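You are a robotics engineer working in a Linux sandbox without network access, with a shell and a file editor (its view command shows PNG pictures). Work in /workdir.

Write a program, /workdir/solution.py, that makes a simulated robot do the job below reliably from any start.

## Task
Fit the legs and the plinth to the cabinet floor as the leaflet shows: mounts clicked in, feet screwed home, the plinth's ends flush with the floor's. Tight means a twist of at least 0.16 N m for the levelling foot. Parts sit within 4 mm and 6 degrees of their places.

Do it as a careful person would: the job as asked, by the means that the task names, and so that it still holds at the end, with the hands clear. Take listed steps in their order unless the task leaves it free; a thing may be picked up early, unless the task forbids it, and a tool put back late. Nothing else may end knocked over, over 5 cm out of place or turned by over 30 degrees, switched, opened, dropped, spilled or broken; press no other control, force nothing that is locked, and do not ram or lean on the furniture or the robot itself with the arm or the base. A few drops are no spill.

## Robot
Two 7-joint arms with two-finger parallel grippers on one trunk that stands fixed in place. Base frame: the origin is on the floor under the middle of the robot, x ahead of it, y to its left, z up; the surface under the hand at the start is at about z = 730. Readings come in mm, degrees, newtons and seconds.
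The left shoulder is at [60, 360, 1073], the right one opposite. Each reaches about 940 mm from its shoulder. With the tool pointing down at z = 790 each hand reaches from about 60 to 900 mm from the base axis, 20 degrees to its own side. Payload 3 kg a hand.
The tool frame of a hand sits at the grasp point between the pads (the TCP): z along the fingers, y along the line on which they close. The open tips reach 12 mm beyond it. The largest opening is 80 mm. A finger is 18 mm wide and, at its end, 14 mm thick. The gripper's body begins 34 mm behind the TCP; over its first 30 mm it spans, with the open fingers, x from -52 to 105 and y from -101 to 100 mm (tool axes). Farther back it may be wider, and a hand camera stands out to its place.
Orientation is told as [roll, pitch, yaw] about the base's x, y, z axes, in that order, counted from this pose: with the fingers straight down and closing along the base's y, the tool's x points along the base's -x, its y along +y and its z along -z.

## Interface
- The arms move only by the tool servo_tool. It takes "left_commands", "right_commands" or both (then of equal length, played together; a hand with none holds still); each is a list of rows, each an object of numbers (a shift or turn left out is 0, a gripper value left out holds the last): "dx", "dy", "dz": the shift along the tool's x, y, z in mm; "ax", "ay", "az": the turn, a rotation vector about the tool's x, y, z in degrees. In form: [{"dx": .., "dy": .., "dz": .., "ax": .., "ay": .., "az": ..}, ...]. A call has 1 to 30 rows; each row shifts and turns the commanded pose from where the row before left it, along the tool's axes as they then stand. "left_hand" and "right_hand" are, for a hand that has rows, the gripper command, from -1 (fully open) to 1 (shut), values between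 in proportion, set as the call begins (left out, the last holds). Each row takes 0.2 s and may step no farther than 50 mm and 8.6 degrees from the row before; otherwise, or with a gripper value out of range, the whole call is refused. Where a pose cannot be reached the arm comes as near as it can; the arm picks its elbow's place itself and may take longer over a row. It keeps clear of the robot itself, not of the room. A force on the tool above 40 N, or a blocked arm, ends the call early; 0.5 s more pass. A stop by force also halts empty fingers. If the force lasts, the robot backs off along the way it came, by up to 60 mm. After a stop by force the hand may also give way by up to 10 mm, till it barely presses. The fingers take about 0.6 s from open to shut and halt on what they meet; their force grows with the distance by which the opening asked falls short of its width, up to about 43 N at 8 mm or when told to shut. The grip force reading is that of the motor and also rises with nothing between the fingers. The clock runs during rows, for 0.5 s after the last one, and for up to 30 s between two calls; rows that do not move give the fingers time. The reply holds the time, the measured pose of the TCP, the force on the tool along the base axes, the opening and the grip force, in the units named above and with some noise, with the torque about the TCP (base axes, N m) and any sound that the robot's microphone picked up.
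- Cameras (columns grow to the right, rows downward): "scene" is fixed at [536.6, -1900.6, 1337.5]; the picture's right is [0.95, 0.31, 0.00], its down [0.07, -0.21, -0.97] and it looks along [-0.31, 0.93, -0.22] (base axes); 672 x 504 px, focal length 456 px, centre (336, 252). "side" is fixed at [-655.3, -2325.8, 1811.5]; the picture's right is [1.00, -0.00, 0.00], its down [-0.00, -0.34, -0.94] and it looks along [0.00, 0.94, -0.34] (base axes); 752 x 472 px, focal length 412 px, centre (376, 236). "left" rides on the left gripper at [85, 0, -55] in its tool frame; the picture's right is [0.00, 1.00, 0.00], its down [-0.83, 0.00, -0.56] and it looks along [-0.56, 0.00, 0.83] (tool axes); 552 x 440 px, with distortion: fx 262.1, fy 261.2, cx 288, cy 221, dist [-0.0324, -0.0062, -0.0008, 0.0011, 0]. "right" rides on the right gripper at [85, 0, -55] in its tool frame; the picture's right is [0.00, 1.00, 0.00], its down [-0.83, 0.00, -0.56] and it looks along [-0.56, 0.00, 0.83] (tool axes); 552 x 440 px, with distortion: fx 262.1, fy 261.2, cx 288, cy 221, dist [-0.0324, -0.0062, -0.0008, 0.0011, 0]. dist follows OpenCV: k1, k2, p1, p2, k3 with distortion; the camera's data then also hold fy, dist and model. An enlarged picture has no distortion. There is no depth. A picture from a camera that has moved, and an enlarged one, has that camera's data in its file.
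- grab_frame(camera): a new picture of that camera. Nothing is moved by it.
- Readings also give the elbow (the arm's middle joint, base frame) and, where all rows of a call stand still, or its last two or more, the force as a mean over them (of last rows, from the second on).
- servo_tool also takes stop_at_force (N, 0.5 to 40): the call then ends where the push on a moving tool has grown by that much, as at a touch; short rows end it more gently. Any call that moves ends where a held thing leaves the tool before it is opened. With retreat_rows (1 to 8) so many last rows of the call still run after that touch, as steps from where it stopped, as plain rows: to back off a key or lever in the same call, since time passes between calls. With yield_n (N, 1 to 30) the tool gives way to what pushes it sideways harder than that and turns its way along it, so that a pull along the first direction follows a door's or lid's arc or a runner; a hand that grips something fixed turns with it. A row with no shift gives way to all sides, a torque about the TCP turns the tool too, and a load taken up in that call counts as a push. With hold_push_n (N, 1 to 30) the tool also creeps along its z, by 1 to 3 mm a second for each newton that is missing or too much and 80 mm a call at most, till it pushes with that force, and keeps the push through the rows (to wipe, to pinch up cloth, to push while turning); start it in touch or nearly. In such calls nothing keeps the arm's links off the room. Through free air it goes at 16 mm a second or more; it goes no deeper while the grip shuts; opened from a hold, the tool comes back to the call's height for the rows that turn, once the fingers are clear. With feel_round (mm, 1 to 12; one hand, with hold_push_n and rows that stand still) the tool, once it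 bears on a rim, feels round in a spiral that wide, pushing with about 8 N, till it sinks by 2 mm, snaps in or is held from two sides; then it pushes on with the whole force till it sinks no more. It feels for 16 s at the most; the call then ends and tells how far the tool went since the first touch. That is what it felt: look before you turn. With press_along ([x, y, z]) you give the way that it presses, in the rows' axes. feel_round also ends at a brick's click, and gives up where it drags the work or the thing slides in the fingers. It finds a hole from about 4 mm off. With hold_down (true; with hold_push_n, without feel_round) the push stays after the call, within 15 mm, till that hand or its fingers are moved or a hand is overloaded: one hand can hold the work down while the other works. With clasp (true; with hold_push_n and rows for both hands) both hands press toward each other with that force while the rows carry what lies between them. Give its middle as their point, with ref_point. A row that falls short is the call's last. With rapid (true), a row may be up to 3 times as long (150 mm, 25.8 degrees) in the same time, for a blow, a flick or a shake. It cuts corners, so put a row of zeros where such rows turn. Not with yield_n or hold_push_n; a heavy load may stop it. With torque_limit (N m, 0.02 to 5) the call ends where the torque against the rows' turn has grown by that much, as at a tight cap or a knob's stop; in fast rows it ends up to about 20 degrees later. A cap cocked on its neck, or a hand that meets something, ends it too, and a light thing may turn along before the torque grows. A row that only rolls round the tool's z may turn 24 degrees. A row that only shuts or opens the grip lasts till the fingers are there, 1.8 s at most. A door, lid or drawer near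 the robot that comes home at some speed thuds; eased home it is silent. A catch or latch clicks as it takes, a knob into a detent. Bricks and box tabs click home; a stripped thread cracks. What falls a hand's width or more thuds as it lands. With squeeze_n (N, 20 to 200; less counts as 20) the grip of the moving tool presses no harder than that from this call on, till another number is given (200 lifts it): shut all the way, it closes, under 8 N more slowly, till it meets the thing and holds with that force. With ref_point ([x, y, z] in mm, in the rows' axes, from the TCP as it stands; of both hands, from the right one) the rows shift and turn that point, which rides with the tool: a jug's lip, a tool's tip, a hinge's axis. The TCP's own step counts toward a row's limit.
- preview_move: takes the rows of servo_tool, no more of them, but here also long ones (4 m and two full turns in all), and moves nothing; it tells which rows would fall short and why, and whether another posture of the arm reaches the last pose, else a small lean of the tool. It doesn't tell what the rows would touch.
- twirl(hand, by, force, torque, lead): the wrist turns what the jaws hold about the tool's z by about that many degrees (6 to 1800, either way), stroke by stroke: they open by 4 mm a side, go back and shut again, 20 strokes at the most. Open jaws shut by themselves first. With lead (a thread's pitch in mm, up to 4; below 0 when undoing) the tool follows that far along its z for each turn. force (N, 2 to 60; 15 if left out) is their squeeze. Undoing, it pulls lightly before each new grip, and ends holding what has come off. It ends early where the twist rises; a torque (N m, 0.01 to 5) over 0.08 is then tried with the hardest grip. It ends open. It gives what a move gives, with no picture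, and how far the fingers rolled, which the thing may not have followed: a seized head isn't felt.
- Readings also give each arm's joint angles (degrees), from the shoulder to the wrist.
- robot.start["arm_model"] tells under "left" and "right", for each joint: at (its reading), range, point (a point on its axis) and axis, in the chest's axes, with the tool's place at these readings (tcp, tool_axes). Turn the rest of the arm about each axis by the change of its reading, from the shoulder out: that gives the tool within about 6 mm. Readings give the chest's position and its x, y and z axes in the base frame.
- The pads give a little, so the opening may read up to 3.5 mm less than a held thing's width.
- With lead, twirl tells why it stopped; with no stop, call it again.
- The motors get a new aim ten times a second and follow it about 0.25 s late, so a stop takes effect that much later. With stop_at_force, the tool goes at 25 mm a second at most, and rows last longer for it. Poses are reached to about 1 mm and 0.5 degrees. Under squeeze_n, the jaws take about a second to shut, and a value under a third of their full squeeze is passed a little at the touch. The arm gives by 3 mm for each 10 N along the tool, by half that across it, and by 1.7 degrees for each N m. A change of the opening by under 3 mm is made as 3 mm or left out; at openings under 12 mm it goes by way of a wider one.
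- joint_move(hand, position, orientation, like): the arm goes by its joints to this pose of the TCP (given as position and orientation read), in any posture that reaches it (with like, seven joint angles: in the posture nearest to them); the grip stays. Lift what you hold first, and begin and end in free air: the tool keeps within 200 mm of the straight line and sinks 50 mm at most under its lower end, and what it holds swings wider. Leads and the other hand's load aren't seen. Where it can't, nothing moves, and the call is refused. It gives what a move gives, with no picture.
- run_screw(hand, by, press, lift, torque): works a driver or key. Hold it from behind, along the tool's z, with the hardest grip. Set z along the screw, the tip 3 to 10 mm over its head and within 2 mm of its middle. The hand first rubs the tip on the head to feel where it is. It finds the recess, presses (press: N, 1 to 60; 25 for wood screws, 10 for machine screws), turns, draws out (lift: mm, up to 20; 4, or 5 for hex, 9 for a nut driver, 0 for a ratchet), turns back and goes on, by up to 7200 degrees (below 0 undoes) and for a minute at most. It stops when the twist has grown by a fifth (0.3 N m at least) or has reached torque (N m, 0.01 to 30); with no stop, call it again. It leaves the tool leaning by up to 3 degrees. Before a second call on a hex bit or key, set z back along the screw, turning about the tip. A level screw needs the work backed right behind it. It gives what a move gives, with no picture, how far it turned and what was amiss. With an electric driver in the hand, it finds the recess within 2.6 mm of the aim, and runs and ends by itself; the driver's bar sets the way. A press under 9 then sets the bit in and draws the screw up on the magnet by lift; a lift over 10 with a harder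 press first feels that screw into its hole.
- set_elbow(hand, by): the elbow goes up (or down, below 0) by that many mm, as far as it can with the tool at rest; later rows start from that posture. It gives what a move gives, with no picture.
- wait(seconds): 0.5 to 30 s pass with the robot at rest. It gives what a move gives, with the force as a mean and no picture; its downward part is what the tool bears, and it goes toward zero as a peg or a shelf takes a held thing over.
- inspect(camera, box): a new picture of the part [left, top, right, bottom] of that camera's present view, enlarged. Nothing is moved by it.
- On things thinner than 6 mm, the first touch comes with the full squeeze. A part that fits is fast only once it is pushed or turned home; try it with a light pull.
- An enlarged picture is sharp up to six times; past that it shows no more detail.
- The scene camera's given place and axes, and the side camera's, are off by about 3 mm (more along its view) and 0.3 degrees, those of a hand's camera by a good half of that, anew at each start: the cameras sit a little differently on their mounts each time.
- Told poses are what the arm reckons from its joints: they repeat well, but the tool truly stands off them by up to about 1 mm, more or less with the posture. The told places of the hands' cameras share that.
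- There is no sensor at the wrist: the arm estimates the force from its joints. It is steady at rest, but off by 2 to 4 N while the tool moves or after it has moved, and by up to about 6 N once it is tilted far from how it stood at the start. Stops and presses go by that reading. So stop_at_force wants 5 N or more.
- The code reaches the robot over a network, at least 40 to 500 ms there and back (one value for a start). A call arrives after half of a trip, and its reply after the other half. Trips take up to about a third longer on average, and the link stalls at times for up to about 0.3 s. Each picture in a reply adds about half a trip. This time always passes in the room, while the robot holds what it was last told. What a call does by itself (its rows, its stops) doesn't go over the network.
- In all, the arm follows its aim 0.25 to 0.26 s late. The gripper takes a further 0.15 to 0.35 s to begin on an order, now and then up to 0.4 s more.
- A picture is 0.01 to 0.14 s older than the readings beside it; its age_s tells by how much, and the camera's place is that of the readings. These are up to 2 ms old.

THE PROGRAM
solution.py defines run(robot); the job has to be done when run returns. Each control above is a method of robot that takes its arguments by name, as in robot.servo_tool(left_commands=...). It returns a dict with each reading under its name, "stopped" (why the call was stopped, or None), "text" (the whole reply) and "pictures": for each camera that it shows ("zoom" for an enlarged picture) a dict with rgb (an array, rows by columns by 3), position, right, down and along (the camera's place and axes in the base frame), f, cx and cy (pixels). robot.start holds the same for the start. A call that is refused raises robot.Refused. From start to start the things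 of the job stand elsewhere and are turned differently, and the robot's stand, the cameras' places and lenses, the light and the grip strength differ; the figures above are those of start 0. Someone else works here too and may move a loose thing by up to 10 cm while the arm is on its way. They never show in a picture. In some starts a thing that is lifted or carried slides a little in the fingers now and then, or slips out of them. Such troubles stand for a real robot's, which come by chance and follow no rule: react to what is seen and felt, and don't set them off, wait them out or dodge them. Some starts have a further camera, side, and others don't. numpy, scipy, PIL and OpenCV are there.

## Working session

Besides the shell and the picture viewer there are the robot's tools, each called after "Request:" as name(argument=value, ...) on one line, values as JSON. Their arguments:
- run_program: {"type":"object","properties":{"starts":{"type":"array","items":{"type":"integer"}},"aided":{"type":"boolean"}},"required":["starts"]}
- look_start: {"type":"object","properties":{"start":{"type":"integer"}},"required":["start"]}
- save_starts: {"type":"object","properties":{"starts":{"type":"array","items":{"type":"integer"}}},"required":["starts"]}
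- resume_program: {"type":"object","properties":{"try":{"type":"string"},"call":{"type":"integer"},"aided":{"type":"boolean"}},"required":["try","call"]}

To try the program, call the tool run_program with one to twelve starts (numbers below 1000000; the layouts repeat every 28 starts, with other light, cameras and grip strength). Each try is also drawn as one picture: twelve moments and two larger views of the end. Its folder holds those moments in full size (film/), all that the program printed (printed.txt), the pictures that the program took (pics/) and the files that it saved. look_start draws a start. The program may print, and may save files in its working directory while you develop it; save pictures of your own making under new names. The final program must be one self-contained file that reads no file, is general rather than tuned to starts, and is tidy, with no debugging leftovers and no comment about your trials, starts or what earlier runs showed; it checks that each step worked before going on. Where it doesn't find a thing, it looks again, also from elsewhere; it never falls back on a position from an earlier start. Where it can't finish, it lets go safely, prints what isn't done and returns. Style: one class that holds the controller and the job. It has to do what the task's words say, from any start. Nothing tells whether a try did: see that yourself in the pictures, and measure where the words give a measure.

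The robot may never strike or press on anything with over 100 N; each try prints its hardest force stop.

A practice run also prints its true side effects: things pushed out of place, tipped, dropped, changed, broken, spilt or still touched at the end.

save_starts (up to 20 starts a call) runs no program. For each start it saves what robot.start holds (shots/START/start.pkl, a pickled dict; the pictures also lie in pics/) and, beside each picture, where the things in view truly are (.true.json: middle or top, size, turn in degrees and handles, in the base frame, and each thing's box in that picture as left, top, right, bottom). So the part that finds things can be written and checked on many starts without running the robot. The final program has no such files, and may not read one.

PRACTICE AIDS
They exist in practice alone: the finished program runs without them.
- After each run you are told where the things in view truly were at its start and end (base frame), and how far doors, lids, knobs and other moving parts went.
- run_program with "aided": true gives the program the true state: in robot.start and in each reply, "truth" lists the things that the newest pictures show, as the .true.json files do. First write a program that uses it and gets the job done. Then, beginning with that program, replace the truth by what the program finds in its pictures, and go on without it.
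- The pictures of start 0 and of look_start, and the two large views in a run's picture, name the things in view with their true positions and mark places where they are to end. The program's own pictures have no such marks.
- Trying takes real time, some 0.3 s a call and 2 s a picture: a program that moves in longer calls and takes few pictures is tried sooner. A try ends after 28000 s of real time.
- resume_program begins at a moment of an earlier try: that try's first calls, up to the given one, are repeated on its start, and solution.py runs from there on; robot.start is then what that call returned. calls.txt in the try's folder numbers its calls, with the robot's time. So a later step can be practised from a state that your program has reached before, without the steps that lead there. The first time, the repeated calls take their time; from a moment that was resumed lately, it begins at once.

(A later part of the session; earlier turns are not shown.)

```bash
cd /workdir; cat dev/p5_ctrl.py | sed -n 1,420p
```

```text
# ---------------------------------------------------------------- the job

CRUISE = TABLE + 220
PARKED = {hand: tool_pose([330, 560 * SIDE[hand], 1120], -80 * SIDE[hand]) for hand in HANDS}
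SURVEY = [(480, 450, 70, False), (480, 150, 70, False), (725, 150, 100, True), (725, 450, 100, True)]

# How each part is fitted: what it goes on, how high over that its home is and in which yaws, how far above home it
# meets the rim and how far below the rim it counts as in, the push that it needs and how far the tool may slant.
FITS = {
    "mount": Record(on="floor", height=0, yaws=(90, 270), rim=10.6, bite=3.5, push=30, slant=16),
    "clip": Record(on="mount", height=PLATE, yaws=(180,), rim=21, bite=3.5, push=30, slant=16),
    "leg": Record(on="mount", height=PLATE, yaws=range(0, 360, 90), rim=21, bite=5, push=8, slant=16),
    "foot": Record(on="leg", height=LEG_LENGTH, yaws=range(0, 360, 15), rim=13, bite=1.7, push=6, slant=1),
}
# How many degrees each part may be turned in the fingers, about the tool's axes.
PLAY = {"mount": (1.5, 5, 2), "clip": (0.05, 5, 0.05), "leg": (0.5, 5, 6), "foot": (0.5, 5, 0.01)}
FOOT_TWIST, FOOT_PITCH = 0.25, 3
STIFFNESS = 2.4  # N for each mm that the arm's aim lies under a tool that bears on something
SPREAD = 0.11  # mm that the tool gives away from the shoulder for each N that it presses down with


class Fitter:
    """Drives the two arms and does the job. A step that goes wrong raises RuntimeError and is tried afresh."""

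    def __init__(self, robot):
        self.robot = robot
        self.reading = robot.start
        chest = np.array(robot.start["chest position"], float)
        self.shoulder = {hand: chest + robot.start["arm_model"][hand]["point"][0] for hand in HANDS}
        self.wide = {hand: make_view(robot.start["pictures"][hand]) for hand in HANDS}
        self.aim = {hand: self.tool(hand) for hand in HANDS}
        self.hand = "left"
        self.floor = self.plinth = self.stand = self.held = None
        self.fixtures, self.loose, self.doubts, self.setbacks, self.sounds = [], [], [], [], ""
        self.fitted = [{} for _ in SEATS]
        self.sweeps, self.vantage, self.empty, self.upset = 0, None, [], True

    # ------------------------------------------------------------ moving the working hand

    def command(self, name, **arguments):
        """Calls a control, listens and returns why it was stopped. After a pop, any mount may have come loose."""
        self.reading = getattr(self.robot, name)(**arguments)
        sounds = str(self.reading.get("heard", ""))
        self.sounds += sounds
        for stack in self.fitted:
            if "pop" in sounds and "mount" in stack:
                stack["mount"].fast = False
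        dbg_reply(self, name, arguments)  #DBG
        return self.reading["stopped"]

    def tool(self, hand=None):
        hand = hand or self.hand
        angles = Rotation.from_euler("xyz", self.reading[hand + "_orientation"], degrees=True)
        return pose(angles.as_matrix() @ DOWN, self.reading[hand + "_position"])

    def gap(self, hand=None):
        return self.reading[(hand or self.hand) + "_finger_gap"]

    def force(self):
        return np.array(self.reading[self.hand + "_ft_force"])

    def wrist_midway(self, hand, point):
        """The tool's yaw at a point when the wrist is midway between its stops."""
        return heading(point - self.shoulder[hand]) - 45 * SIDE[hand]

    def wrist_yaw(self, hand, tool):
        """The tool's yaw, counted the way round that the wrist can turn, and the angle left to the wrist's stops."""
        midway = self.wrist_midway(hand, tool[:3, 3])
        off = wrapped(yaw_and_tilt(tool)[0] - midway)
        return midway + off, 164 - abs(off)

    def path(self, goals, step=45.0, turn_step=7.5):
        """The poses on straight lines from the present aim through the goals."""
        poses = [self.aim[self.hand]]
        for goal in goals:
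            start = poses[-1]
            (yaw0, _), (yaw1, _) = self.wrist_yaw(self.hand, start), self.wrist_yaw(self.hand, goal)
            tilt0, tilt1 = yaw_and_tilt(start)[1], yaw_and_tilt(goal)[1]
            swing = wrapped(yaw1 - yaw0) if abs(wrapped(yaw1 - yaw0)) < 8 else yaw1 - yaw0
            degrees = np.hypot(swing, np.linalg.norm(tilt1 - tilt0))
            count = int(max(distance(start, goal) / step, degrees / turn_step)) + 1
            poses += [tool_pose(start[:3, 3] + share * (goal - start)[:3, 3], yaw0 + share * swing,
                                tilt0 + share * (tilt1 - tilt0)) for share in np.arange(1, count + 1) / count]
        return poses

    def rows(self, poses):
        """The steps from pose to pose. They are taken to a tenth only, so each makes up for the last's rounding."""
        rows, at = [], poses[0]
        for goal in poses[1:]:
            step = inverse(at) @ goal
            values = np.round(np.r_[step[:3, 3], turn_between(np.eye(4), step)], 1)
            rows.append(dict(zip(ROW_KEYS, values.tolist())))
            at = at @ pose(turn(values[3:], 1), values[:3])
        return {self.hand + "_commands": rows}

    def servo(self, poses, opening=None, touching=False, **options):
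        """Plays the poses and keeps track of the arm's aim, which rows count from; it is never told."""
        if opening is not None:
            options[self.hand + "_hand"] = float(np.clip(1 - opening / 40, -1, 1))
        stopped = self.command("servo_tool", **self.rows(poses), **options)
        tool = self.tool()
        aim = min(poses, key=lambda each: distance(each, tool)) if stopped else poses[-1]
        miss, twist = (tool - aim)[:3, 3], turn_between(aim, tool)
        if stopped or "hold_push_n" in options:
            sunk = self.force()[2] / STIFFNESS if self.force()[2] > 5 else 0
            aim = shifted(aim, miss * (np.abs(miss) > [4, 4, 0]) - sunk * Z)
        elif not touching:
            rotation = turn(twist, 1 if np.linalg.norm(twist) > 0.9 else 0.2) @ aim[:3, :3]
            aim = pose(rotation, aim[:3, 3] + miss * np.where(np.abs(miss) > 1.2, 1, 0.25))
        self.aim[self.hand] = aim
        return stopped

    def move(self, *goals, step=45.0, opening=None):
        """Goes through the poses in straight lines, and once more to the last if it has missed that."""
        for route in (goals, goals[-1:]):
            poses = self.path(route, step)
            for first in range(0, len(poses) - 1, 30):
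                stopped = self.servo(poses[first:first + 31], opening)
                if stopped or np.linalg.norm(self.force()) > 20:
                    self.setbacks.append(goals[-1])
                    raise RuntimeError(f"the hand met something: {stopped}")
            if distance(self.tool(), goals[-1]) < 2.5 and angle(self.tool(), goals[-1]) < 2:
                return
        if distance(self.tool(), goals[-1]) > 8 or angle(self.tool(), goals[-1]) > 5:
            self.setbacks.append(goals[-1])
            raise RuntimeError("the arm fell short")

    def rise(self, by, **options):
        self.move(shifted(self.aim[self.hand], by * Z), **options)

    def climb(self, height):
        """Goes straight up to a height, or as near to it as the arm can."""
        self.servo(self.path([shifted(self.aim[self.hand], max(height - self.tool()[2, 3], 0) * Z)], 20)[:31])

    def lower(self, goal, step=2.0):
        """Goes down till it touches; returns how far above the goal that is."""
        step = max(step, distance(self.aim[self.hand], goal) / 29)
        self.servo(self.path([goal], step), touching=True, stop_at_force=8)
        return self.tool()[2, 3] - goal[2, 3]

    def bear_down(self, force):
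        """Loads the tool. The joints give outward under a load, so the aim goes inward as it sinks."""
        touch = self.aim[self.hand]
        inward = unit((self.shoulder[self.hand] - touch[:3, 3]) * [1, 1, 0])
        loaded = shifted(touch, min(force, 22) * (SPREAD * inward - Z / STIFFNESS))
        self.servo(self.path([loaded, loaded], 1.2), touching=True)

    def press(self, force, rows=8, beyond=0.0):
        """Pushes straight down with a force; aiming some mm beyond that gives more than can be asked for."""
        aim = self.aim[self.hand]
        self.servo([aim] * (rows + 1), hold_push_n=force, press_along=(-aim[2, :3]).tolist())
        if beyond:
            self.servo(self.path([shifted(self.aim[self.hand], -beyond * Z)] * 4, 1), touching=True)

    def ease(self):
        """Takes the load off the tool."""
        self.servo(self.path([pose(self.aim[self.hand][:3, :3], self.tool()[:3, 3])], 5), touching=True)

    def set_fingers(self, opening):
        self.servo([self.aim[self.hand]] * 7, opening, touching=True)

    def hover(self, goal, within):
        """Comes straight down to a pose. A sideways step ends up to half a mm off, so it tries till one ends right."""
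        for attempt in range(30):
            self.move(shifted(goal, turn(Z, 137 * attempt) @ [2.5, 0, 4]), shifted(goal, 4 * Z), goal, step=3)
            if apart(goal[:3, 3], self.tool()[:3, 3]) < within + 0.005 * attempt:
                break
        dbg(f"  hover {attempt} miss {np.round((goal - self.tool())[:3, 3], 2)} {np.round(turn_between(self.tool(), goal), 2)}")  #DBG

    def load(self):
        """What the working hand holds."""
        return self.held if self.held and self.held.hand == self.hand else None

    def route(self, goal):
        """The corners of a free way up, over everything and on to above a pose, or None. A load is kept low."""
        hand, start, held = self.hand, self.aim[self.hand], self.load()
        if distance(start, goal) < 25 and angle(start, goal) < 20:
            return []
        room, gap = self.floor and self.room(), held.width + 10 if held else 80
        low = [(height, None) for height in np.arange(TABLE + 60, CRUISE, 20) if held]
        for height, depth in low + list(product((CRUISE, CRUISE + 110), (None, 470))):
            route = [shifted(end, max(height - end[2, 3], 0) * Z) for end in (start, goal)]
            if depth:
                route[1:1] = [tool_pose([depth, *end[1:3, 3]], yaw_and_tilt(end)[0]) for end in route]
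            poses = self.path(route, 20)[len(self.path(route[:1], 20)) - (height < CRUISE):]
            poses = [shifted(tool, -18 * Z * (height < CRUISE)) for tool in poses]
            if room and any(self.crowding(room, hand, tool, gap, held) > MARGINS[8] for tool in poses):
                continue
            text = self.robot.preview_move(**self.rows(self.path(route + [goal], 150, 25)[:31]))["text"]
            if "short" not in text:
                if held: dbg(f"  carry {held.kind} z {route[0][2, 3]:.0f} {route[-1][2, 3]:.0f} over {apart(start[:3, 3], goal[:3, 3]):.0f}")  #DBG
                return route
            dbg(f"  route {ps(goal)} {text[:300]}")  #DBG
        self.setbacks.append(goal)
        return None

    def go_over(self, goal, opening=None):
        """Takes the hand over everything and slowly down to a pose. False if there is no way."""
        route = self.route(goal)
        if route:
            self.move(*route, step=30 if self.load() else 45, opening=opening)
        if route is not None and not (route and distance(route[-1], goal) < 0.1):
            self.move(goal, step=14, opening=opening)
        return route is not None

    def drift(self):
        """How many degrees the shoulder has turned away from the wrist. With use, it drifts round to its stop."""
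        way = wrist_centre(self.tool(), self.shoulder[self.hand]) - self.shoulder[self.hand]
        return self.reading[self.hand + "_joint angles"][0] + SIDE[self.hand] * heading(way)

    def park(self):
        """Takes the empty hand out of the way. False if it can't get there.

        If the shoulder has drifted, or no straight way is left, the arm goes by its joints into its natural posture.
        """
        hand, place = self.hand, PARKED[self.hand][:3, 3]
        parked = distance(self.aim[hand], PARKED[hand]) < 30 or self.go_over(PARKED[hand], 80)
        if not parked:
            self.climb(place[2])
        if not parked or abs(self.drift()) > 22:
            dbg(f"unwind {hand} {parked} {self.drift():.0f} {np.round(self.reading[hand + '_joint angles'])}")  #DBG
            natural = [-SIDE[hand] * heading(place - self.shoulder[hand]), -40, 0, 148, 0, 72, -110]
            with suppress(self.robot.Refused):
                self.command("joint_move", hand=hand, position=place.tolist(),
                             orientation=[0, 0, yaw_and_tilt(PARKED[hand])[0]], like=natural)
                self.aim[hand] = self.tool()
            dbg(f"   now {self.drift():.0f} {np.round(self.reading[hand + '_joint angles'])} {self.reading['stopped']}")  #DBG
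        return distance(self.tool(), PARKED[hand]) < 30

    def work_with(self, hand):
        """Parks the other hand and makes this one the working one. False if the other can't get out of the way."""
        self.hand = OTHER[hand]
        if self.park():
            self.hand = hand
        return self.hand == hand

    def travel(self, hand, goal, opening=None):
        """Takes a hand to a pose. An empty one that finds no way, or drifts far, goes again by way of its park."""
        far = min(distance(self.aim[hand], goal), distance(self.aim[hand], PARKED[hand])) > 100
        arrived = self.work_with(hand) and self.go_over(goal, opening)
        if self.hand == hand and not self.load() and (not arrived or far and abs(self.drift()) > 75) and self.park():
            dbg(f"by way of the park to {ps(goal)}")  #DBG
            arrived = self.go_over(goal, opening)
        if not arrived:
            raise RuntimeError("no free way for the hand")

    # ------------------------------------------------------------ looking

    def look(self, target=None, span=None, hand=None):
        """A picture by a hand's camera: the whole, or enlarged to that span round a target."""
        hand = hand or self.hand
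        if target is None:
            view = make_view(self.robot.grab_frame(camera=hand)["pictures"][hand])
        else:
            wide = self.wide[hand]
            wide.pose = self.tool(hand) @ CAMERA
            depth = max(apply(inverse(wide.pose), target)[2], 40)
            size = np.clip(span * wide.lens[1, 1] / depth / wide.size[1], 1 / 6, 1) * wide.size
            corner = np.clip(project(wide, target)[0] - size / 2, 0, wide.size - size)
            box = [int(round(value)) for value in (*corner, *(corner + size))]
            view = make_view(self.robot.inspect(camera=hand, box=box)["pictures"]["zoom"])
        view.blockers = [(box_body(np.vstack([finger_boxes(self.gap(each)), PALM_BOXES[:1]])), self.tool(each))
                         for each in sorted({hand, self.hand})]
        return view

    def sweep(self, vantage=None):
        """Pictures of the whole table by both hands, from a given vantage or from a new one."""
        if vantage is None:
            vantage, self.sweeps = self.sweeps, self.sweeps + 1
        shift = (turn(Z, 137 * vantage) @ X * [35, 55, 0] - 12 * X) * (vantage > 0)
        views = []
        for hand in sorted(HANDS, key=lambda hand: hand != self.hand):
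            for x, y, slope, facing_back in SURVEY:
                self.travel(hand, viewpoint([x, y * SIDE[hand], TABLE] + shift, 450, slope, 0, facing_back), 80)
                views.append(self.look())
        return views

    def survey(self):
        """Finds all things on the table. Parts that have strayed show against the pictures of the first survey."""
        views = self.sweep(self.vantage)
        if not self.floor:
            self.find_fixtures(views)
            self.vantage = self.sweeps - 1
        before, self.loose = self.loose, []
        if self.empty:
            self.mark_news(views)
            self.loose = [thing for thing in before if thing.studied and shows_as_new(views, thing)]
        unsure = self.find_loose(views, before)
        while self.empty and self.missing() and self.find_stray(views):
            pass
        self.confirm(unsure)
        if self.missing():
            self.confirm(self.find_loose(self.sweep(), before))
        self.empty = self.empty or [emptied(view, self.loose) for view in views]
        dbg_things(self)  #DBG
        for thing in self.loose[:]:
            self.adopt(thing)

    def missing(self):
        """How many parts of each kind aren't accounted for."""
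        kinds = [thing.kind for thing in self.loose + self.assembly()]
        return {kind: count - kinds.count(kind) for kind, count in NEEDED.items() if count > kinds.count(kind)}

    def find_loose(self, views, before):
        """Notes the missing parts that plainly lie on the table, a board or the floor, and returns the unsure finds."""
        bare = zone(middle(self.floor), -75, 75, -135, 135)
        for thing in self.assembly():
            bare &= ~footprint(corners(thing), 8)
        grounds = [(self.workplace() & ~footprint(corners(self.floor), 18), TABLE + 1, None), (bare, FLOOR_TOP, None)]
        for board in self.fixtures[1:]:
            under = footprint(corners(board))
            grounds += [(under, TABLE + 7, 1), (under, corners(board)[:, 2].max(), None)]
        covers, unsure = placed([self.plinth, self.fixtures[0]] + self.assembly() + self.loose), []
        for thing in find_parts(views, self.missing(), grounds, covers, self.doubts):
            same = [old for old in before if old.kind == thing.kind and abs(lean(old.pose) - lean(thing.pose)) < 15
                    and apart(middle(old), middle(thing)) < 6]
            plain = same or thing.score > (0.22 if self.empty else 0.17) and lean(thing.pose) < 45
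            if not plain or any(apart(spot, middle(thing)) < 25 for _, spot in self.doubts):
                unsure.append(thing)
            elif self.lacks(thing):
                self.loose.append((same + [thing])[0])
        return unsure

    def lacks(self, thing, clear=17):
        """Whether a part of this kind is missing and no known part is nearer to this one than that."""
        return thing.kind in self.missing() and all(
            np.linalg.norm(middle(thing) - middle(other)) > clear for other in self.loose + self.assembly())

    def confirm(self, things):
        """Studies the likeliest of these finds for as long as parts are missing."""
        things = (thing for thing in things if self.lacks(thing, 30))
        for thing in islice(things, sum(self.missing().values()) + 2):
            if self.study(thing) and self.lacks(thing):
                self.loose.append(thing)

    def mark_news(self, views):
        """Marks what the views show as new, apart from the parts that are accounted for."""
        for view in views:
            news = novelty(view, min(self.empty, key=lambda empty: distance(empty.pose, view.pose)))
            screened = silhouette(view, placed([self.plinth, self.fixtures[0]]), 2)
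            view.news = np.where(screened, news.clip(0), news)
            view.news *= clear_pixels(view, placed(self.loose + self.assembly()))

    def find_stray(self, views):
        """Looks for one missing part, however it lies, where the pictures show something new. True if it is found."""
        self.mark_news(views)
        things = [stray(views, kind, spot) for spot in new_spots(views, self.workplace(460)) for kind in self.missing()]
        dbg(f"strays {[(t.kind, round(t.score), np.round(middle(t)).tolist(), round(lean(t.pose))) for t in things]}")  #DBG
        dbg_stray(self, views, things)  #DBG
        for thing in sorted(things, key=lambda thing: -thing.score)[:3]:
            if thing.score > 150 and self.study(thing) and self.lacks(thing):
                self.loose.append(thing)
                return True
        return False

    def study(self, thing):
        """Fits a part's pose, whatever it is, in close pictures from two or four sides. False if it isn't there."""
        spot, room, options, best = middle(thing), self.room(extra=[thing]), [], (None, 0)
        points = spot + 14 * np.array(list(product((-1, 1), repeat=3)))
        others = [self.plinth, self.fixtures[0]] + self.loose + self.assembly()
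        blockers = placed(other for other in others if other is not thing)
        ground = height_maps(middle(self.floor), self.holders() + placed([self.floor, self.plinth]))[0]
        for hand, slope, bearing in product(HANDS, (45, 60, 75, 90), range(0, 360, 30)):
            tool = viewpoint(spot, 270, slope, bearing + 11 * len(self.doubts))
            if self.strain(hand, tool) < np.inf and self.crowding(room, hand, tool, 80) == 0:
                covered = blocked(Record(pose=tool @ CAMERA, blockers=blockers), points).mean()
                options.append(Record(hand=hand, tool=tool, ray=(tool @ CAMERA)[:3, 2], cost=10 * covered))
        for _ in range(2):
            views = list(islice(self.close_views(options, spot, blockers + placed([self.floor])), 2))
            if len(views) == 2:
                best = max(best, free_fit(views, thing.kind, spot, ground), key=lambda fit: fit[1])
                for view in views: dbg_fit(view, "study", thing.kind, best[0] if best[1] else thing.pose, best[1], thing.pose)  #DBG
            if not 0.4 < best[1] < 0.7:
                break
            spot = apply(best[0], SHAPES[thing.kind].middle) if best[1] > 0.52 else spot
        if best[1] < (0.58 if thing.kind == "foot" else 0.52):
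            self.doubts.append((thing.kind, middle(thing)))
            return False
        thing.pose, thing.studied, thing.pegs_known = uprighted(thing.kind, best[0]), True, False
        return True

    def close_views(self, options, spot, blockers):
        """Pictures of a spot from the cheapest of these viewpoints, each from another side."""
        for _ in range(4 * bool(options)):
            best = min(options, key=lambda option: option.cost + self.strain(option.hand, option.tool)
                       + 2 * (option.hand != self.hand) + 0.005 * angle(option.tool, self.tool()))
            if self.work_with(best.hand) and self.go_over(best.tool, 80):
                for option in options:
                    option.cost += 20 * max(option.ray @ best.ray - 0.75, 0)
                view = self.look(spot, 130)
                view.blockers += blockers
                yield view

    def adopt(self, thing):
        """Takes a clip or foot that has fallen onto its seat for fitted: it may have caught and mustn't be pulled."""
        for seat in {"clip": FRONT, "foot": range(len(SEATS))}.get(thing.kind, ()):
            stack, home = self.fitted[seat], self.homes(thing.kind, seat)[0]
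            on_seat = apart(home[:3, 3], thing.pose[:3, 3]) < 7 and abs(home[2, 3] + 12 - thing.pose[2, 3]) < 18
            right_way = lean(thing.pose) < 12 and (thing.kind == "foot" or angle(home, thing.pose) < 20)
            plan = on_seat and right_way and list(stack)[-1:] == [FITS[thing.kind].on] and self.plan(thing, [], 16)
            if plan:
                thing.grip, thing.hand, thing.width = inverse(plan.tool) @ thing.pose, plan.hand, plan.width
                thing.pose, thing.stack, stack[thing.kind] = home, stack, thing
                thing.fast, thing.seen, thing.tries = thing.kind == "clip", False, 0
                self.loose = [other for other in self.loose if other is not thing]

    def workplace(self, front=380):
        """The cells of the table round the floor; its edge lies a little farther to the front."""
        return zone(middle(self.floor), -front, 385, -560, 560) & ~footprint(corners(self.fixtures[0]), 10)

    def find_fixtures(self, views):
        """Finds the floor, the leaflet, the plinth and the boards that hold parts."""
        layer = edge_layers(views, [])
        floor = find_fixture(layer, views, "floor", zone((0, 0), 350, 900, -450, 450), FLOOR_TOP - 8)
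        leaflet = floor and find_fixture(layer, views, "leaflet", zone(middle(floor), 150, 400, -600, 600), TABLE + 2)
        area = floor and zone(middle(floor), -300, 300, -300, 300) & ~footprint(corners(floor), 20)
        stand = leaflet and find_fixture(layer, views, "stand", area, TABLE)
        if not stand:
```

```bash
cd /workdir; cat dev/p5_ctrl.py | sed -n 420,800p
```

```text
        if not stand:
            raise RuntimeError("the floor, the leaflet or the plinth wasn't seen")
        area = zone(middle(floor), -380, 385, -560, 560) & ~footprint(corners(floor), 30)
        area &= ~footprint(corners(leaflet), 10)
        boards = [find_fixture(layer, views, kind, area, TABLE) for kind in ("mount board", "leg board")]
        self.floor, self.stand = floor, stand.pose
        self.plinth = Record(kind="plinth", pose=stand.pose, in_clips=False, seen=False)
        self.fixtures = [leaflet] + [board for board in boards if board]
        for thing, height in zip([floor, *self.fixtures[1:]], (FLOOR_TOP, TABLE, TABLE)):
            thing.pose[2, 3] = height

    def examine(self, thing):
        """Fits a loose part's pose in an enlarged picture, trying all the ways that it may lie."""
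        kind, view, upright = thing.kind, self.look(middle(thing), 115), lean(thing.pose) < 5
        view.blockers += placed([other for other in self.standing() if other is not thing and other.kind != "leaflet"])
        spins = range(-45, 45, 15) if kind == "leg" else (0,)
        starts = [turned(thing.pose @ pose(turn(Z, spin)), turn(Z, yaw), SHAPES[kind].middle)
                  for spin in spins for yaw in (0, 5, -5, 10, -10)]
        at, score = best_fit([view], kind, starts, [0.5, 0.5, 10, 4, 4, 1.5] if upright else [8, 8, 10, 4, 4, 2])
        dbg_fit(view, "examine", kind, at, score, thing.pose)  #DBG
        if score < SURE[kind]:
            level = corners(thing)[:, 2].min()
            starts = [resting(kind, turn(Z, yaw) @ rotation, middle(thing), level)
                      for rotation, period, step, _ in RESTS[kind] for yaw in np.arange(0, period, step)]
            other = best_fit([view], kind, starts, [6, 6, 12, 7, 7, 1.5], tries=24)
            dbg_fit(view, "examine-all", kind, *other, thing.pose)  #DBG
            if other[1] > score + 0.08:
                (at, score), thing.pegs_known = other, False
        if score < SEEN[kind]:
            self.doubts.append((kind, middle(thing)))
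            self.setbacks.append(self.tool())
            self.loose = [other for other in self.loose if other is not thing]
            raise RuntimeError(f"a {kind} isn't where it was")
        thing.pose = uprighted(kind, at)
        self.settle(thing, view)

    def settle(self, thing, view):
        """Takes the camera's error of depth out of a part's pose: it rests on the table or a board, or in a hole."""
        ground = height_maps(middle(self.floor), placed([self.floor] + self.fixtures[1:]))[0][cells(middle(thing))][0]
        levels = np.array([TABLE] if ground == TABLE else [TABLE + 7 * (lean(thing.pose) < 5), ground])
        misses = levels - corners(thing)[:, 2].min()
        miss, ray = misses[np.abs(misses).argmin()], middle(thing) - view.pose[:3, 3]
        if abs(miss) < 4.5:
            thing.pose = shifted(thing.pose, miss * ray / ray[2])

    def see_held(self, view=None):
        """Fits the held part's pose in the hand; it may have slid or turned."""
        held, tool = self.held, self.tool()
        view = view or self.look(apply(tool @ held.grip, SHAPES[held.kind].middle), 125)
        spins = (0, 15, -15, 30, -30, 45) if held.kind == "leg" else (0,)
        skews = [0 * X] if held.firm else [0 * X, X, -X, Z, -Z]
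        starts = [tool @ pose(turn(Y, swing) @ turn(skew, SKEW)) @ held.grip @ pose(turn(Z, spin))
                  for swing in (0, 4, -4, 9, -9, 16, -16, 25, -25) for spin in spins for skew in skews]
        slack = [*(PLAY[held.kind] if held.firm else (6, 6, 6)), 4, 1.5, 4]
        at, score = best_fit([view], held.kind, starts, slack, tool[:3, :3], 0.88, 12)
        dbg_fit(view, "held", held.kind, at, score, starts[0])  #DBG
        if score < SEEN[held.kind]:
            raise RuntimeError(f"the {held.kind} isn't in the hand as it should be")
        held.grip = inverse(tool) @ at

    def showings(self):
        """Poses, the lowest first, in which the parked hand's camera sees the held mount side on."""
        held, other, room = self.held, OTHER[self.hand], self.room()
        eye, ahead = (PARKED[other] @ CAMERA)[:3, 3], turn(Z, -70 * SIDE[other]) @ X
        for height, away in product((85, 125, 180, 260), (560, 490, 630)):
            spot = np.r_[(eye + away * ahead)[:2], TABLE + height]
            tipped = turn(np.cross(ahead, Z), 4 - heading([away, eye[2] - spot[2]]))
            tools = [pose(tipped @ turn(Z, heading(ahead) + spin), spot) @ inverse(held.grip)
                     for spin in range(0, 360, 90)]
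            tools = [tool for tool in tools if self.strain(self.hand, tool) < 4
                     and self.crowding(room, self.hand, shifted(tool, -6 * Z), held.width + 10, held) == 0]
            if tools:
                yield min(tools, key=lambda tool: self.strain(self.hand, tool) + 0.01 * angle(tool, self.tool()))

    def see_pegs(self):
        """Tells which way the held mount's pegs run, which its own hand's camera can't see."""
        held = self.held
        for tool in islice(self.showings(), 5):
            if not self.go_over(tool):
                continue
            self.check_grip()
            expected = self.tool() @ held.grip
            view = self.look(expected[:3, 3], 100, OTHER[self.hand])
            starts = [expected @ pose(turn(Z, spin)) for spin in (0, 90)]
            at, score = best_fit([view], "mount", starts, [3, 3, 3, 5, 5, 5], enough=0.75)
            at = at if angle(at, expected) < 45 else at @ pose(turn(Z, -90))
            along, across = (edge_score([view], PEGS, at @ pose(turn(Z, spin))) for spin in (0, 90))
            dbg_fit(view, f"pegs {along:.2f} {across:.2f}", "mount", at @ pose(turn(Z, 90 * (across > along))), score, expected)  #DBG
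            if abs(along - across) > 0.25 and max(along, across) > 0.45:
                held.grip, held.pegs_known = held.grip @ pose(turn(Z, 90 * (across > along))), True
                return
        raise RuntimeError("the mount's pegs weren't seen")

    # ------------------------------------------------------------ planning

    def assembly(self):
        return [thing for seat in self.fitted for thing in seat.values()]

    def standing(self):
        things = [self.floor, self.plinth] + self.fixtures + self.loose + self.assembly()
        return [thing for thing in things if thing is not self.held]

    def holders(self):
        return [(JIG, self.floor.pose), (RAILS, self.stand)]

    def room(self, without=(), extra=()):
        things = [thing for thing in self.standing() if not any(thing is other for other in without)]
        return height_maps(middle(self.floor), placed(things + list(extra)) + self.holders())

    def crowding(self, room, hand, tool, gap, held=None):
        points = [arm_points(tool, self.shoulder[hand]) - 2 * Z, apply(tool, finger_points(min(gap, 80)))]
        if held:
            points.append(apply(tool @ held.grip, SHAPES[held.kind].skin))
        return crowding(room, np.vstack(points))

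    def strain(self, hand, tool):
        """The cost of a pose for the arm: endless out of reach, and raised where things went wrong before."""
        reach = wrist_centre(tool, self.shoulder[hand]) - self.shoulder[hand]
        stretch = np.linalg.norm(reach)
        spare = self.wrist_yaw(hand, tool)[1] if 255 < stretch < 716 and np.hypot(*reach[:2]) > 222 else 0
        bend = spare and wrist_bend(tool, reach)
        if spare < 10 or bend > 30:
            return np.inf
        setbacks = sum(apart(tool[:3, 3], other[:3, 3]) < 40 and angle(tool, other) < 25 for other in self.setbacks)
        across_chest = max(300 - tool[0, 3] - SIDE[hand] * tool[1, 3], 0)
        return (max(stretch - 680, 0) / 25 + max(330 - stretch, 0) / 50 + max(90 - spare, 0) / 100 + across_chest / 50
                + max(bend - 12, 0) / 8 + 0.02 * (180 - lean(tool)) + 1.5 * setbacks)

    def placing(self, room, hand, grip, width, targets, like=None):
        """The cost and the best of the target poses for a part that the hand holds with this grip."""
        tools = np.array(targets) @ inverse(grip)
        above = np.flatnonzero(headroom(tools) > 3)
        tools, targets = tools[above], [targets[index] for index in above]
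        costs = [self.strain(hand, tool) for tool in tools]
        if like is not None:
            costs = [cost + 0.03 * angle(like, tool) + 0.02 * distance(like, tool) for cost, tool in zip(costs, tools)]
        best = np.inf, None
        for index in np.argsort(costs):
            if costs[index] >= best[0]:
                break
            cost = costs[index] + self.crowding(room, hand, tools[index], width + 10)
            best = min(best, (cost, targets[index]), key=lambda option: option[0])
        return best

    def holds(self, room, hand, grasp):
        """The poses near a grasp at which the hand has room to come down, with their costs and the opening for that."""
        for x, z in grasp.spots:
            tool = grasp.tool @ pose(position=(-x, 0, -z))
            if self.strain(hand, tool) == np.inf or self.crowding(room, hand, tool, grasp.width + 8) == np.inf:
                continue
            way = [shifted(tool, out * grasp.back) for out in ((0, 20, 40, 60) if grasp.back[2] < 0.998 else (0,))]
            cost, opening = min((extra + max(self.crowding(room, hand, each, opening) for each in way), opening)
                                for opening, extra in ((grasp.width + 14, 0), (grasp.width + 8, 3)))
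            yield cost + 0.02 * (x * x + z * z), tool, opening

    def plan(self, thing, targets, most_slant, like=None, room=None):
        """The best way to grip a part so that it can be put in one of the target poses, or None."""
        room, options = room or self.room([thing]), []
        moves = np.array(targets or [thing.pose]) @ inverse(thing.pose)
        usable = [grasp for grasp in grasps(thing, most_slant) if headroom(moves @ grasp.tool).max() > -6]
        for grasp, hand in product(usable, HANDS):
            strain = self.strain(hand, grasp.tool @ pose(position=-10 * Z))
            if strain == np.inf and most_slant is None:
                strain = 2 + self.strain(hand, shifted(grasp.tool, 14 * unit(self.shoulder[hand] - grasp.tool[:3, 3])))
            change = 0.3 * (hand != self.hand) + (0 if like is None else 0.03 * angle(like, grasp.tool))
            options.append((grasp.cost + strain + change, hand, grasp))
        best, least, since = None, np.inf, 0
        for cost, hand, grasp in sorted(options, key=lambda option: option[0]):
            if cost >= least or since > 30:
                break
            for extra, tool, opening in self.holds(room, hand, grasp):
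                if cost + extra < least and grips_cleanly(thing, tool, grasp):
                    if targets:
                        extra += self.placing(room, hand, inverse(tool) @ thing.pose, grasp.width, targets)[0]
                    since += best is not None
                    if cost + extra < least:
                        least, best = cost + extra, Record(**{**vars(grasp), "cost": cost + extra, "tool": tool},
                                                           thing=thing, hand=hand, opening=opening)
        return best

    def free_spots(self, thing, hands):
        """Places on the open table, in easy reach of these hands, to set a part down."""
        free = ndimage.distance_transform_edt(self.room([thing])[0] <= TABLE) * CELL
        near = {hand: np.hypot(GRID_X[:, None] - at[0], GRID_Y - at[1]) for hand, at in self.shoulder.items()}
        easy = {hand: (away > 350) & (away < 740) for hand, away in near.items()}
        usable = zone(middle(self.floor), -325, 100, -510, 510) & (free > 45)
        usable &= np.any([easy[hand] for hand in hands], 0)
        worth = (np.minimum(free, 85) + 12 * (easy["left"] & easy["right"]) - 0.02 * np.abs(GRID_Y - middle(thing)[1])
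                 + 0.25 * np.minimum(GRID_X[:, None] - middle(self.floor)[0] + 325, 120)) * usable
        spots = []
        while len(spots) < 6 and worth.max() > 0:
            row, column = np.unravel_index(worth.argmax(), worth.shape)
            spots.append(np.array([GRID_X[row], GRID_Y[column]]))
            worth[np.hypot(GRID_X[:, None] - spots[-1][0], GRID_Y - spots[-1][1]) < 70] = 0
        return spots

    def homes(self, kind, seat):
        """The poses in which a part sits right on a seat."""
        fit, stack = FITS[kind], self.fitted[seat]
        if fit.on == "floor":
            base = apply(self.floor.pose, (*SEATS[seat], 0))
        else:
            base = (stack[fit.on].pose if fit.on in stack else self.homes(fit.on, seat)[0])[:3, 3]
        return [pose(self.floor.pose[:3, :3] @ turn(Z, yaw), base + fit.height * Z) for yaw in fit.yaws]

    # ------------------------------------------------------------ handling parts

    def check_grip(self):
        if not max(self.held.width - 10, 4.5) < self.gap() < self.held.width + 4:
            raise RuntimeError(f"the {self.held.kind} isn't between the fingers")

    def pick(self, plan, targets, most_slant):
        """Looks at a part from close by and takes it up. False if the look leaves no way to take it."""
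        thing = plan.thing
        for _ in range(3):
            dbg_plan(plan)  #DBG
            self.travel(plan.hand, shifted(plan.tool, 65 * plan.back), 80)
            self.examine(thing)
            before, plan = plan, self.plan(thing, targets, most_slant, like=plan.tool)
            if not plan:
                return False
            if plan.hand == before.hand and angle(plan.tool, before.tool) < 25:
                break
        self.take(plan)
        return True

    def grip(self, plan):
        """Comes down round a thing and shuts the fingers on it."""
        thing = plan.thing
        self.travel(plan.hand, shifted(plan.tool, 65 * plan.back), plan.opening)
        above = max(corners(thing)[:, 2].max() - plan.tool[2, 3] + 22, 30)
        self.move(shifted(plan.tool, above * plan.back), step=10)
        if self.lower(plan.tool, step=5) > 1.5:
            if self.lower(plan.tool, step=5) > 5:
                self.setbacks.append(plan.tool)
                raise RuntimeError(f"the fingers met something on the way to a {thing.kind}")
            self.ease()
        self.set_fingers(0)
        self.held, thing.grip = thing, inverse(plan.tool) @ thing.pose
        thing.width, thing.hand, thing.firm = plan.width, plan.hand, plan.firm
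        self.check_grip()

    def take(self, plan):
        """Grips a loose thing and lifts it."""
        self.loose = [other for other in self.loose if other is not plan.thing]
        plan.thing.stack, plan.thing.studied = None, False
        self.grip(plan)
        self.rise(40, step=10)
        self.check_grip()

    def bring(self, targets, height, aside=0.0):
        """Carries the held part over the best of its target poses, which it returns.

        To clear the camera's view it stays aside by that much, or higher up where there is no room or reach for that.
        """
        held, room = self.held, self.room()
        like = self.tool() if min(apart(self.tool()[:3, 3], target[:3, 3]) for target in targets) < 70 else None
        target = self.placing(room, self.hand, held.grip, held.width, targets, like)[1]
        if target is None:
            raise RuntimeError(f"the hand has no room to put the {held.kind} in place")
        tool = target @ inverse(held.grip)
        stops = [shifted(tool, (height + 1.3 * (aside - away)) * Z - away * unit(tool[:3, 0] * [1, 1, 0]))
                 for away in (aside, aside / 2, 0)]
        free = [stop for stop in stops if self.strain(self.hand, stop) < np.inf
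                and self.crowding(room, self.hand, shifted(stop, -12 * Z), held.width + 10, held) <= MARGINS[4]]
        self.travel(self.hand, (free + stops[-1:])[0])
        self.check_grip()
        return target

    def release(self):
        """Opens the fingers and lifts them off."""
        self.ease()
        self.set_fingers(self.held.width + 10)
        self.held = None
        self.rise(65, step=15)

    def set_down(self, targets):
        """Sets the held part down on the table."""
        held = self.held
        self.bring(targets, 50)
        self.see_held()
        goal = self.bring(targets, 40) @ inverse(held.grip)
        self.move(shifted(goal, 8 * Z), step=10)
        self.lower(shifted(goal, -6 * Z))
        held.pose, held.moves = self.tool() @ held.grip, held.moves + 1
        self.loose.append(held)
        self.release()
        self.examine(held)

    def table_poses(self, thing, hands, rotations):
        return [resting(thing.kind, turn(Z, yaw) @ rotation, spot, TABLE)
                for spot in self.free_spots(thing, hands) for rotation in rotations for yaw in range(0, 360, 30)]

    def fetch(self, thing, hands=HANDS):
        """Sets a part down in the clear, in reach of these hands and as upright as one move allows."""
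        for rotations in straightenings(thing) if self.plan(thing, [], None) else []:
            targets = self.table_poses(thing, hands, rotations)
            plan = targets and self.plan(thing, targets, None)
            if plan:
                if self.pick(plan, targets, None):
                    self.set_down(targets)
                return True
        return False

    def plan_shove(self, thing):
        """The best straight move with shut fingers that takes a part toward the open and into reach, or None."""
        room, whole, workplace = self.room([thing]), self.room(), self.workplace()
        clutter, options = ndimage.uniform_filter(room[0], 55), []
        for bearing in range(0, 360, 30):
            way = turn(Z, bearing) @ X
            length = free_run(room, thing, way)
            end = middle(thing) + length * way
            if length >= 15 and workplace[cells(end + 30 * way)]:
                far = min(apart(end, shoulder) for shoulder in self.shoulder.values())
                outcome = clutter[cells(end)][0] / 3 + max(far - 740, 0) / 5 - length / 20
                options += [(outcome + cost + self.strain(hand, tool), hand, tool, run)
                            for cost, tool, run in shoves(thing, way, length) for hand in HANDS]
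        for cost, hand, tool, run in sorted(options, key=lambda option: option[0]):
            if max(cost, self.strain(hand, shifted(tool, run))) < np.inf and all(
                    self.crowding(room if share or run[2] else whole, hand, shifted(tool, share * run), 0) < np.inf
                    for share in np.linspace(0, 1, 9)):
                return Record(hand=hand, tool=tool, end=shifted(tool, run))
        return None

    def shove(self, thing):
        """Pushes a part toward the open. False if there is no way to."""
        plan = self.plan_shove(thing)
        if plan:
            dbg(f"shove {thing.kind} {plan.hand} {ps(plan.tool)} -> {np.round(plan.end[:3, 3])}")  #DBG
            self.setbacks.append(plan.tool)
            self.travel(plan.hand, shifted(plan.tool, 65 * Z), 0)
            if any(self.lower(plan.tool, step=5) < 3 for _ in range(2)):
                self.servo(self.path([plan.end], 3.5), touching=True, stop_at_force=14)
            self.loose, self.upset = [other for other in self.loose if other is not thing], True
        return bool(plan)

    def make_way(self, things, hands=HANDS):
        """Fetches one of these parts, or else a neighbour that is in the hand's way, or else pushes one free."""
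        neighbours = [other for other in self.loose if other.moves < 2
                      and any(0 < apart(middle(other), middle(thing)) < 130 for thing in things)]
        options = [(thing, hands) for thing in things]
        options += [(thing, HANDS) for thing in things * (hands != HANDS) + neighbours]
        if any(self.fetch(*option) for option in sorted(options, key=lambda option: option[0].moves // 3)):
            return
        unstudied = [thing for thing in things if not thing.studied]
        if unstudied and not self.study(unstudied[0]):
            raise RuntimeError(f"a {unstudied[0].kind} isn't where it was")
        if not unstudied and not any(self.shove(thing) for thing in things):
            self.doubts += [(thing.kind, middle(thing)) for thing in things]
            for thing in things:
                thing.studied = False
            raise RuntimeError("no part that is needed can be gripped")

    def recover(self):
        """Gets the hand clear and empty. A part that may have caught in its seat stays there; others are put down."""
        self.hand = self.held.hand if self.held else self.hand
        self.aim[self.hand] = shifted(self.tool(), -max(self.force()[2], 0) / STIFFNESS * Z)
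        self.ease()
        held = self.held = self.held if self.gap() > 4 else None
        if held and held.stack is not None:
            held.stack[held.kind] = held
            self.lower(shifted(self.aim[self.hand], -10 * Z), 1)
        elif held:
            self.rise(30, step=10)
            held.pose = self.tool() @ held.grip
            if held is self.plinth:
                held.pose, held.in_clips, ends = self.stand, False, [held.taken]
            else:
                yaw = yaw_and_tilt(self.tool())[0]
                ends = [tool_pose([*spot, TABLE + 20], yaw) for spot in self.free_spots(held, [self.hand])]
            for end in ends:
                if self.go_over(shifted(end, 80 * Z)):
                    self.lower(shifted(end, -6 * Z))
                    break
        if held:
            self.ease()
            self.set_fingers(self.gap() + 12)
        self.held = None
        self.climb(CRUISE)

    # ------------------------------------------------------------ fitting
```

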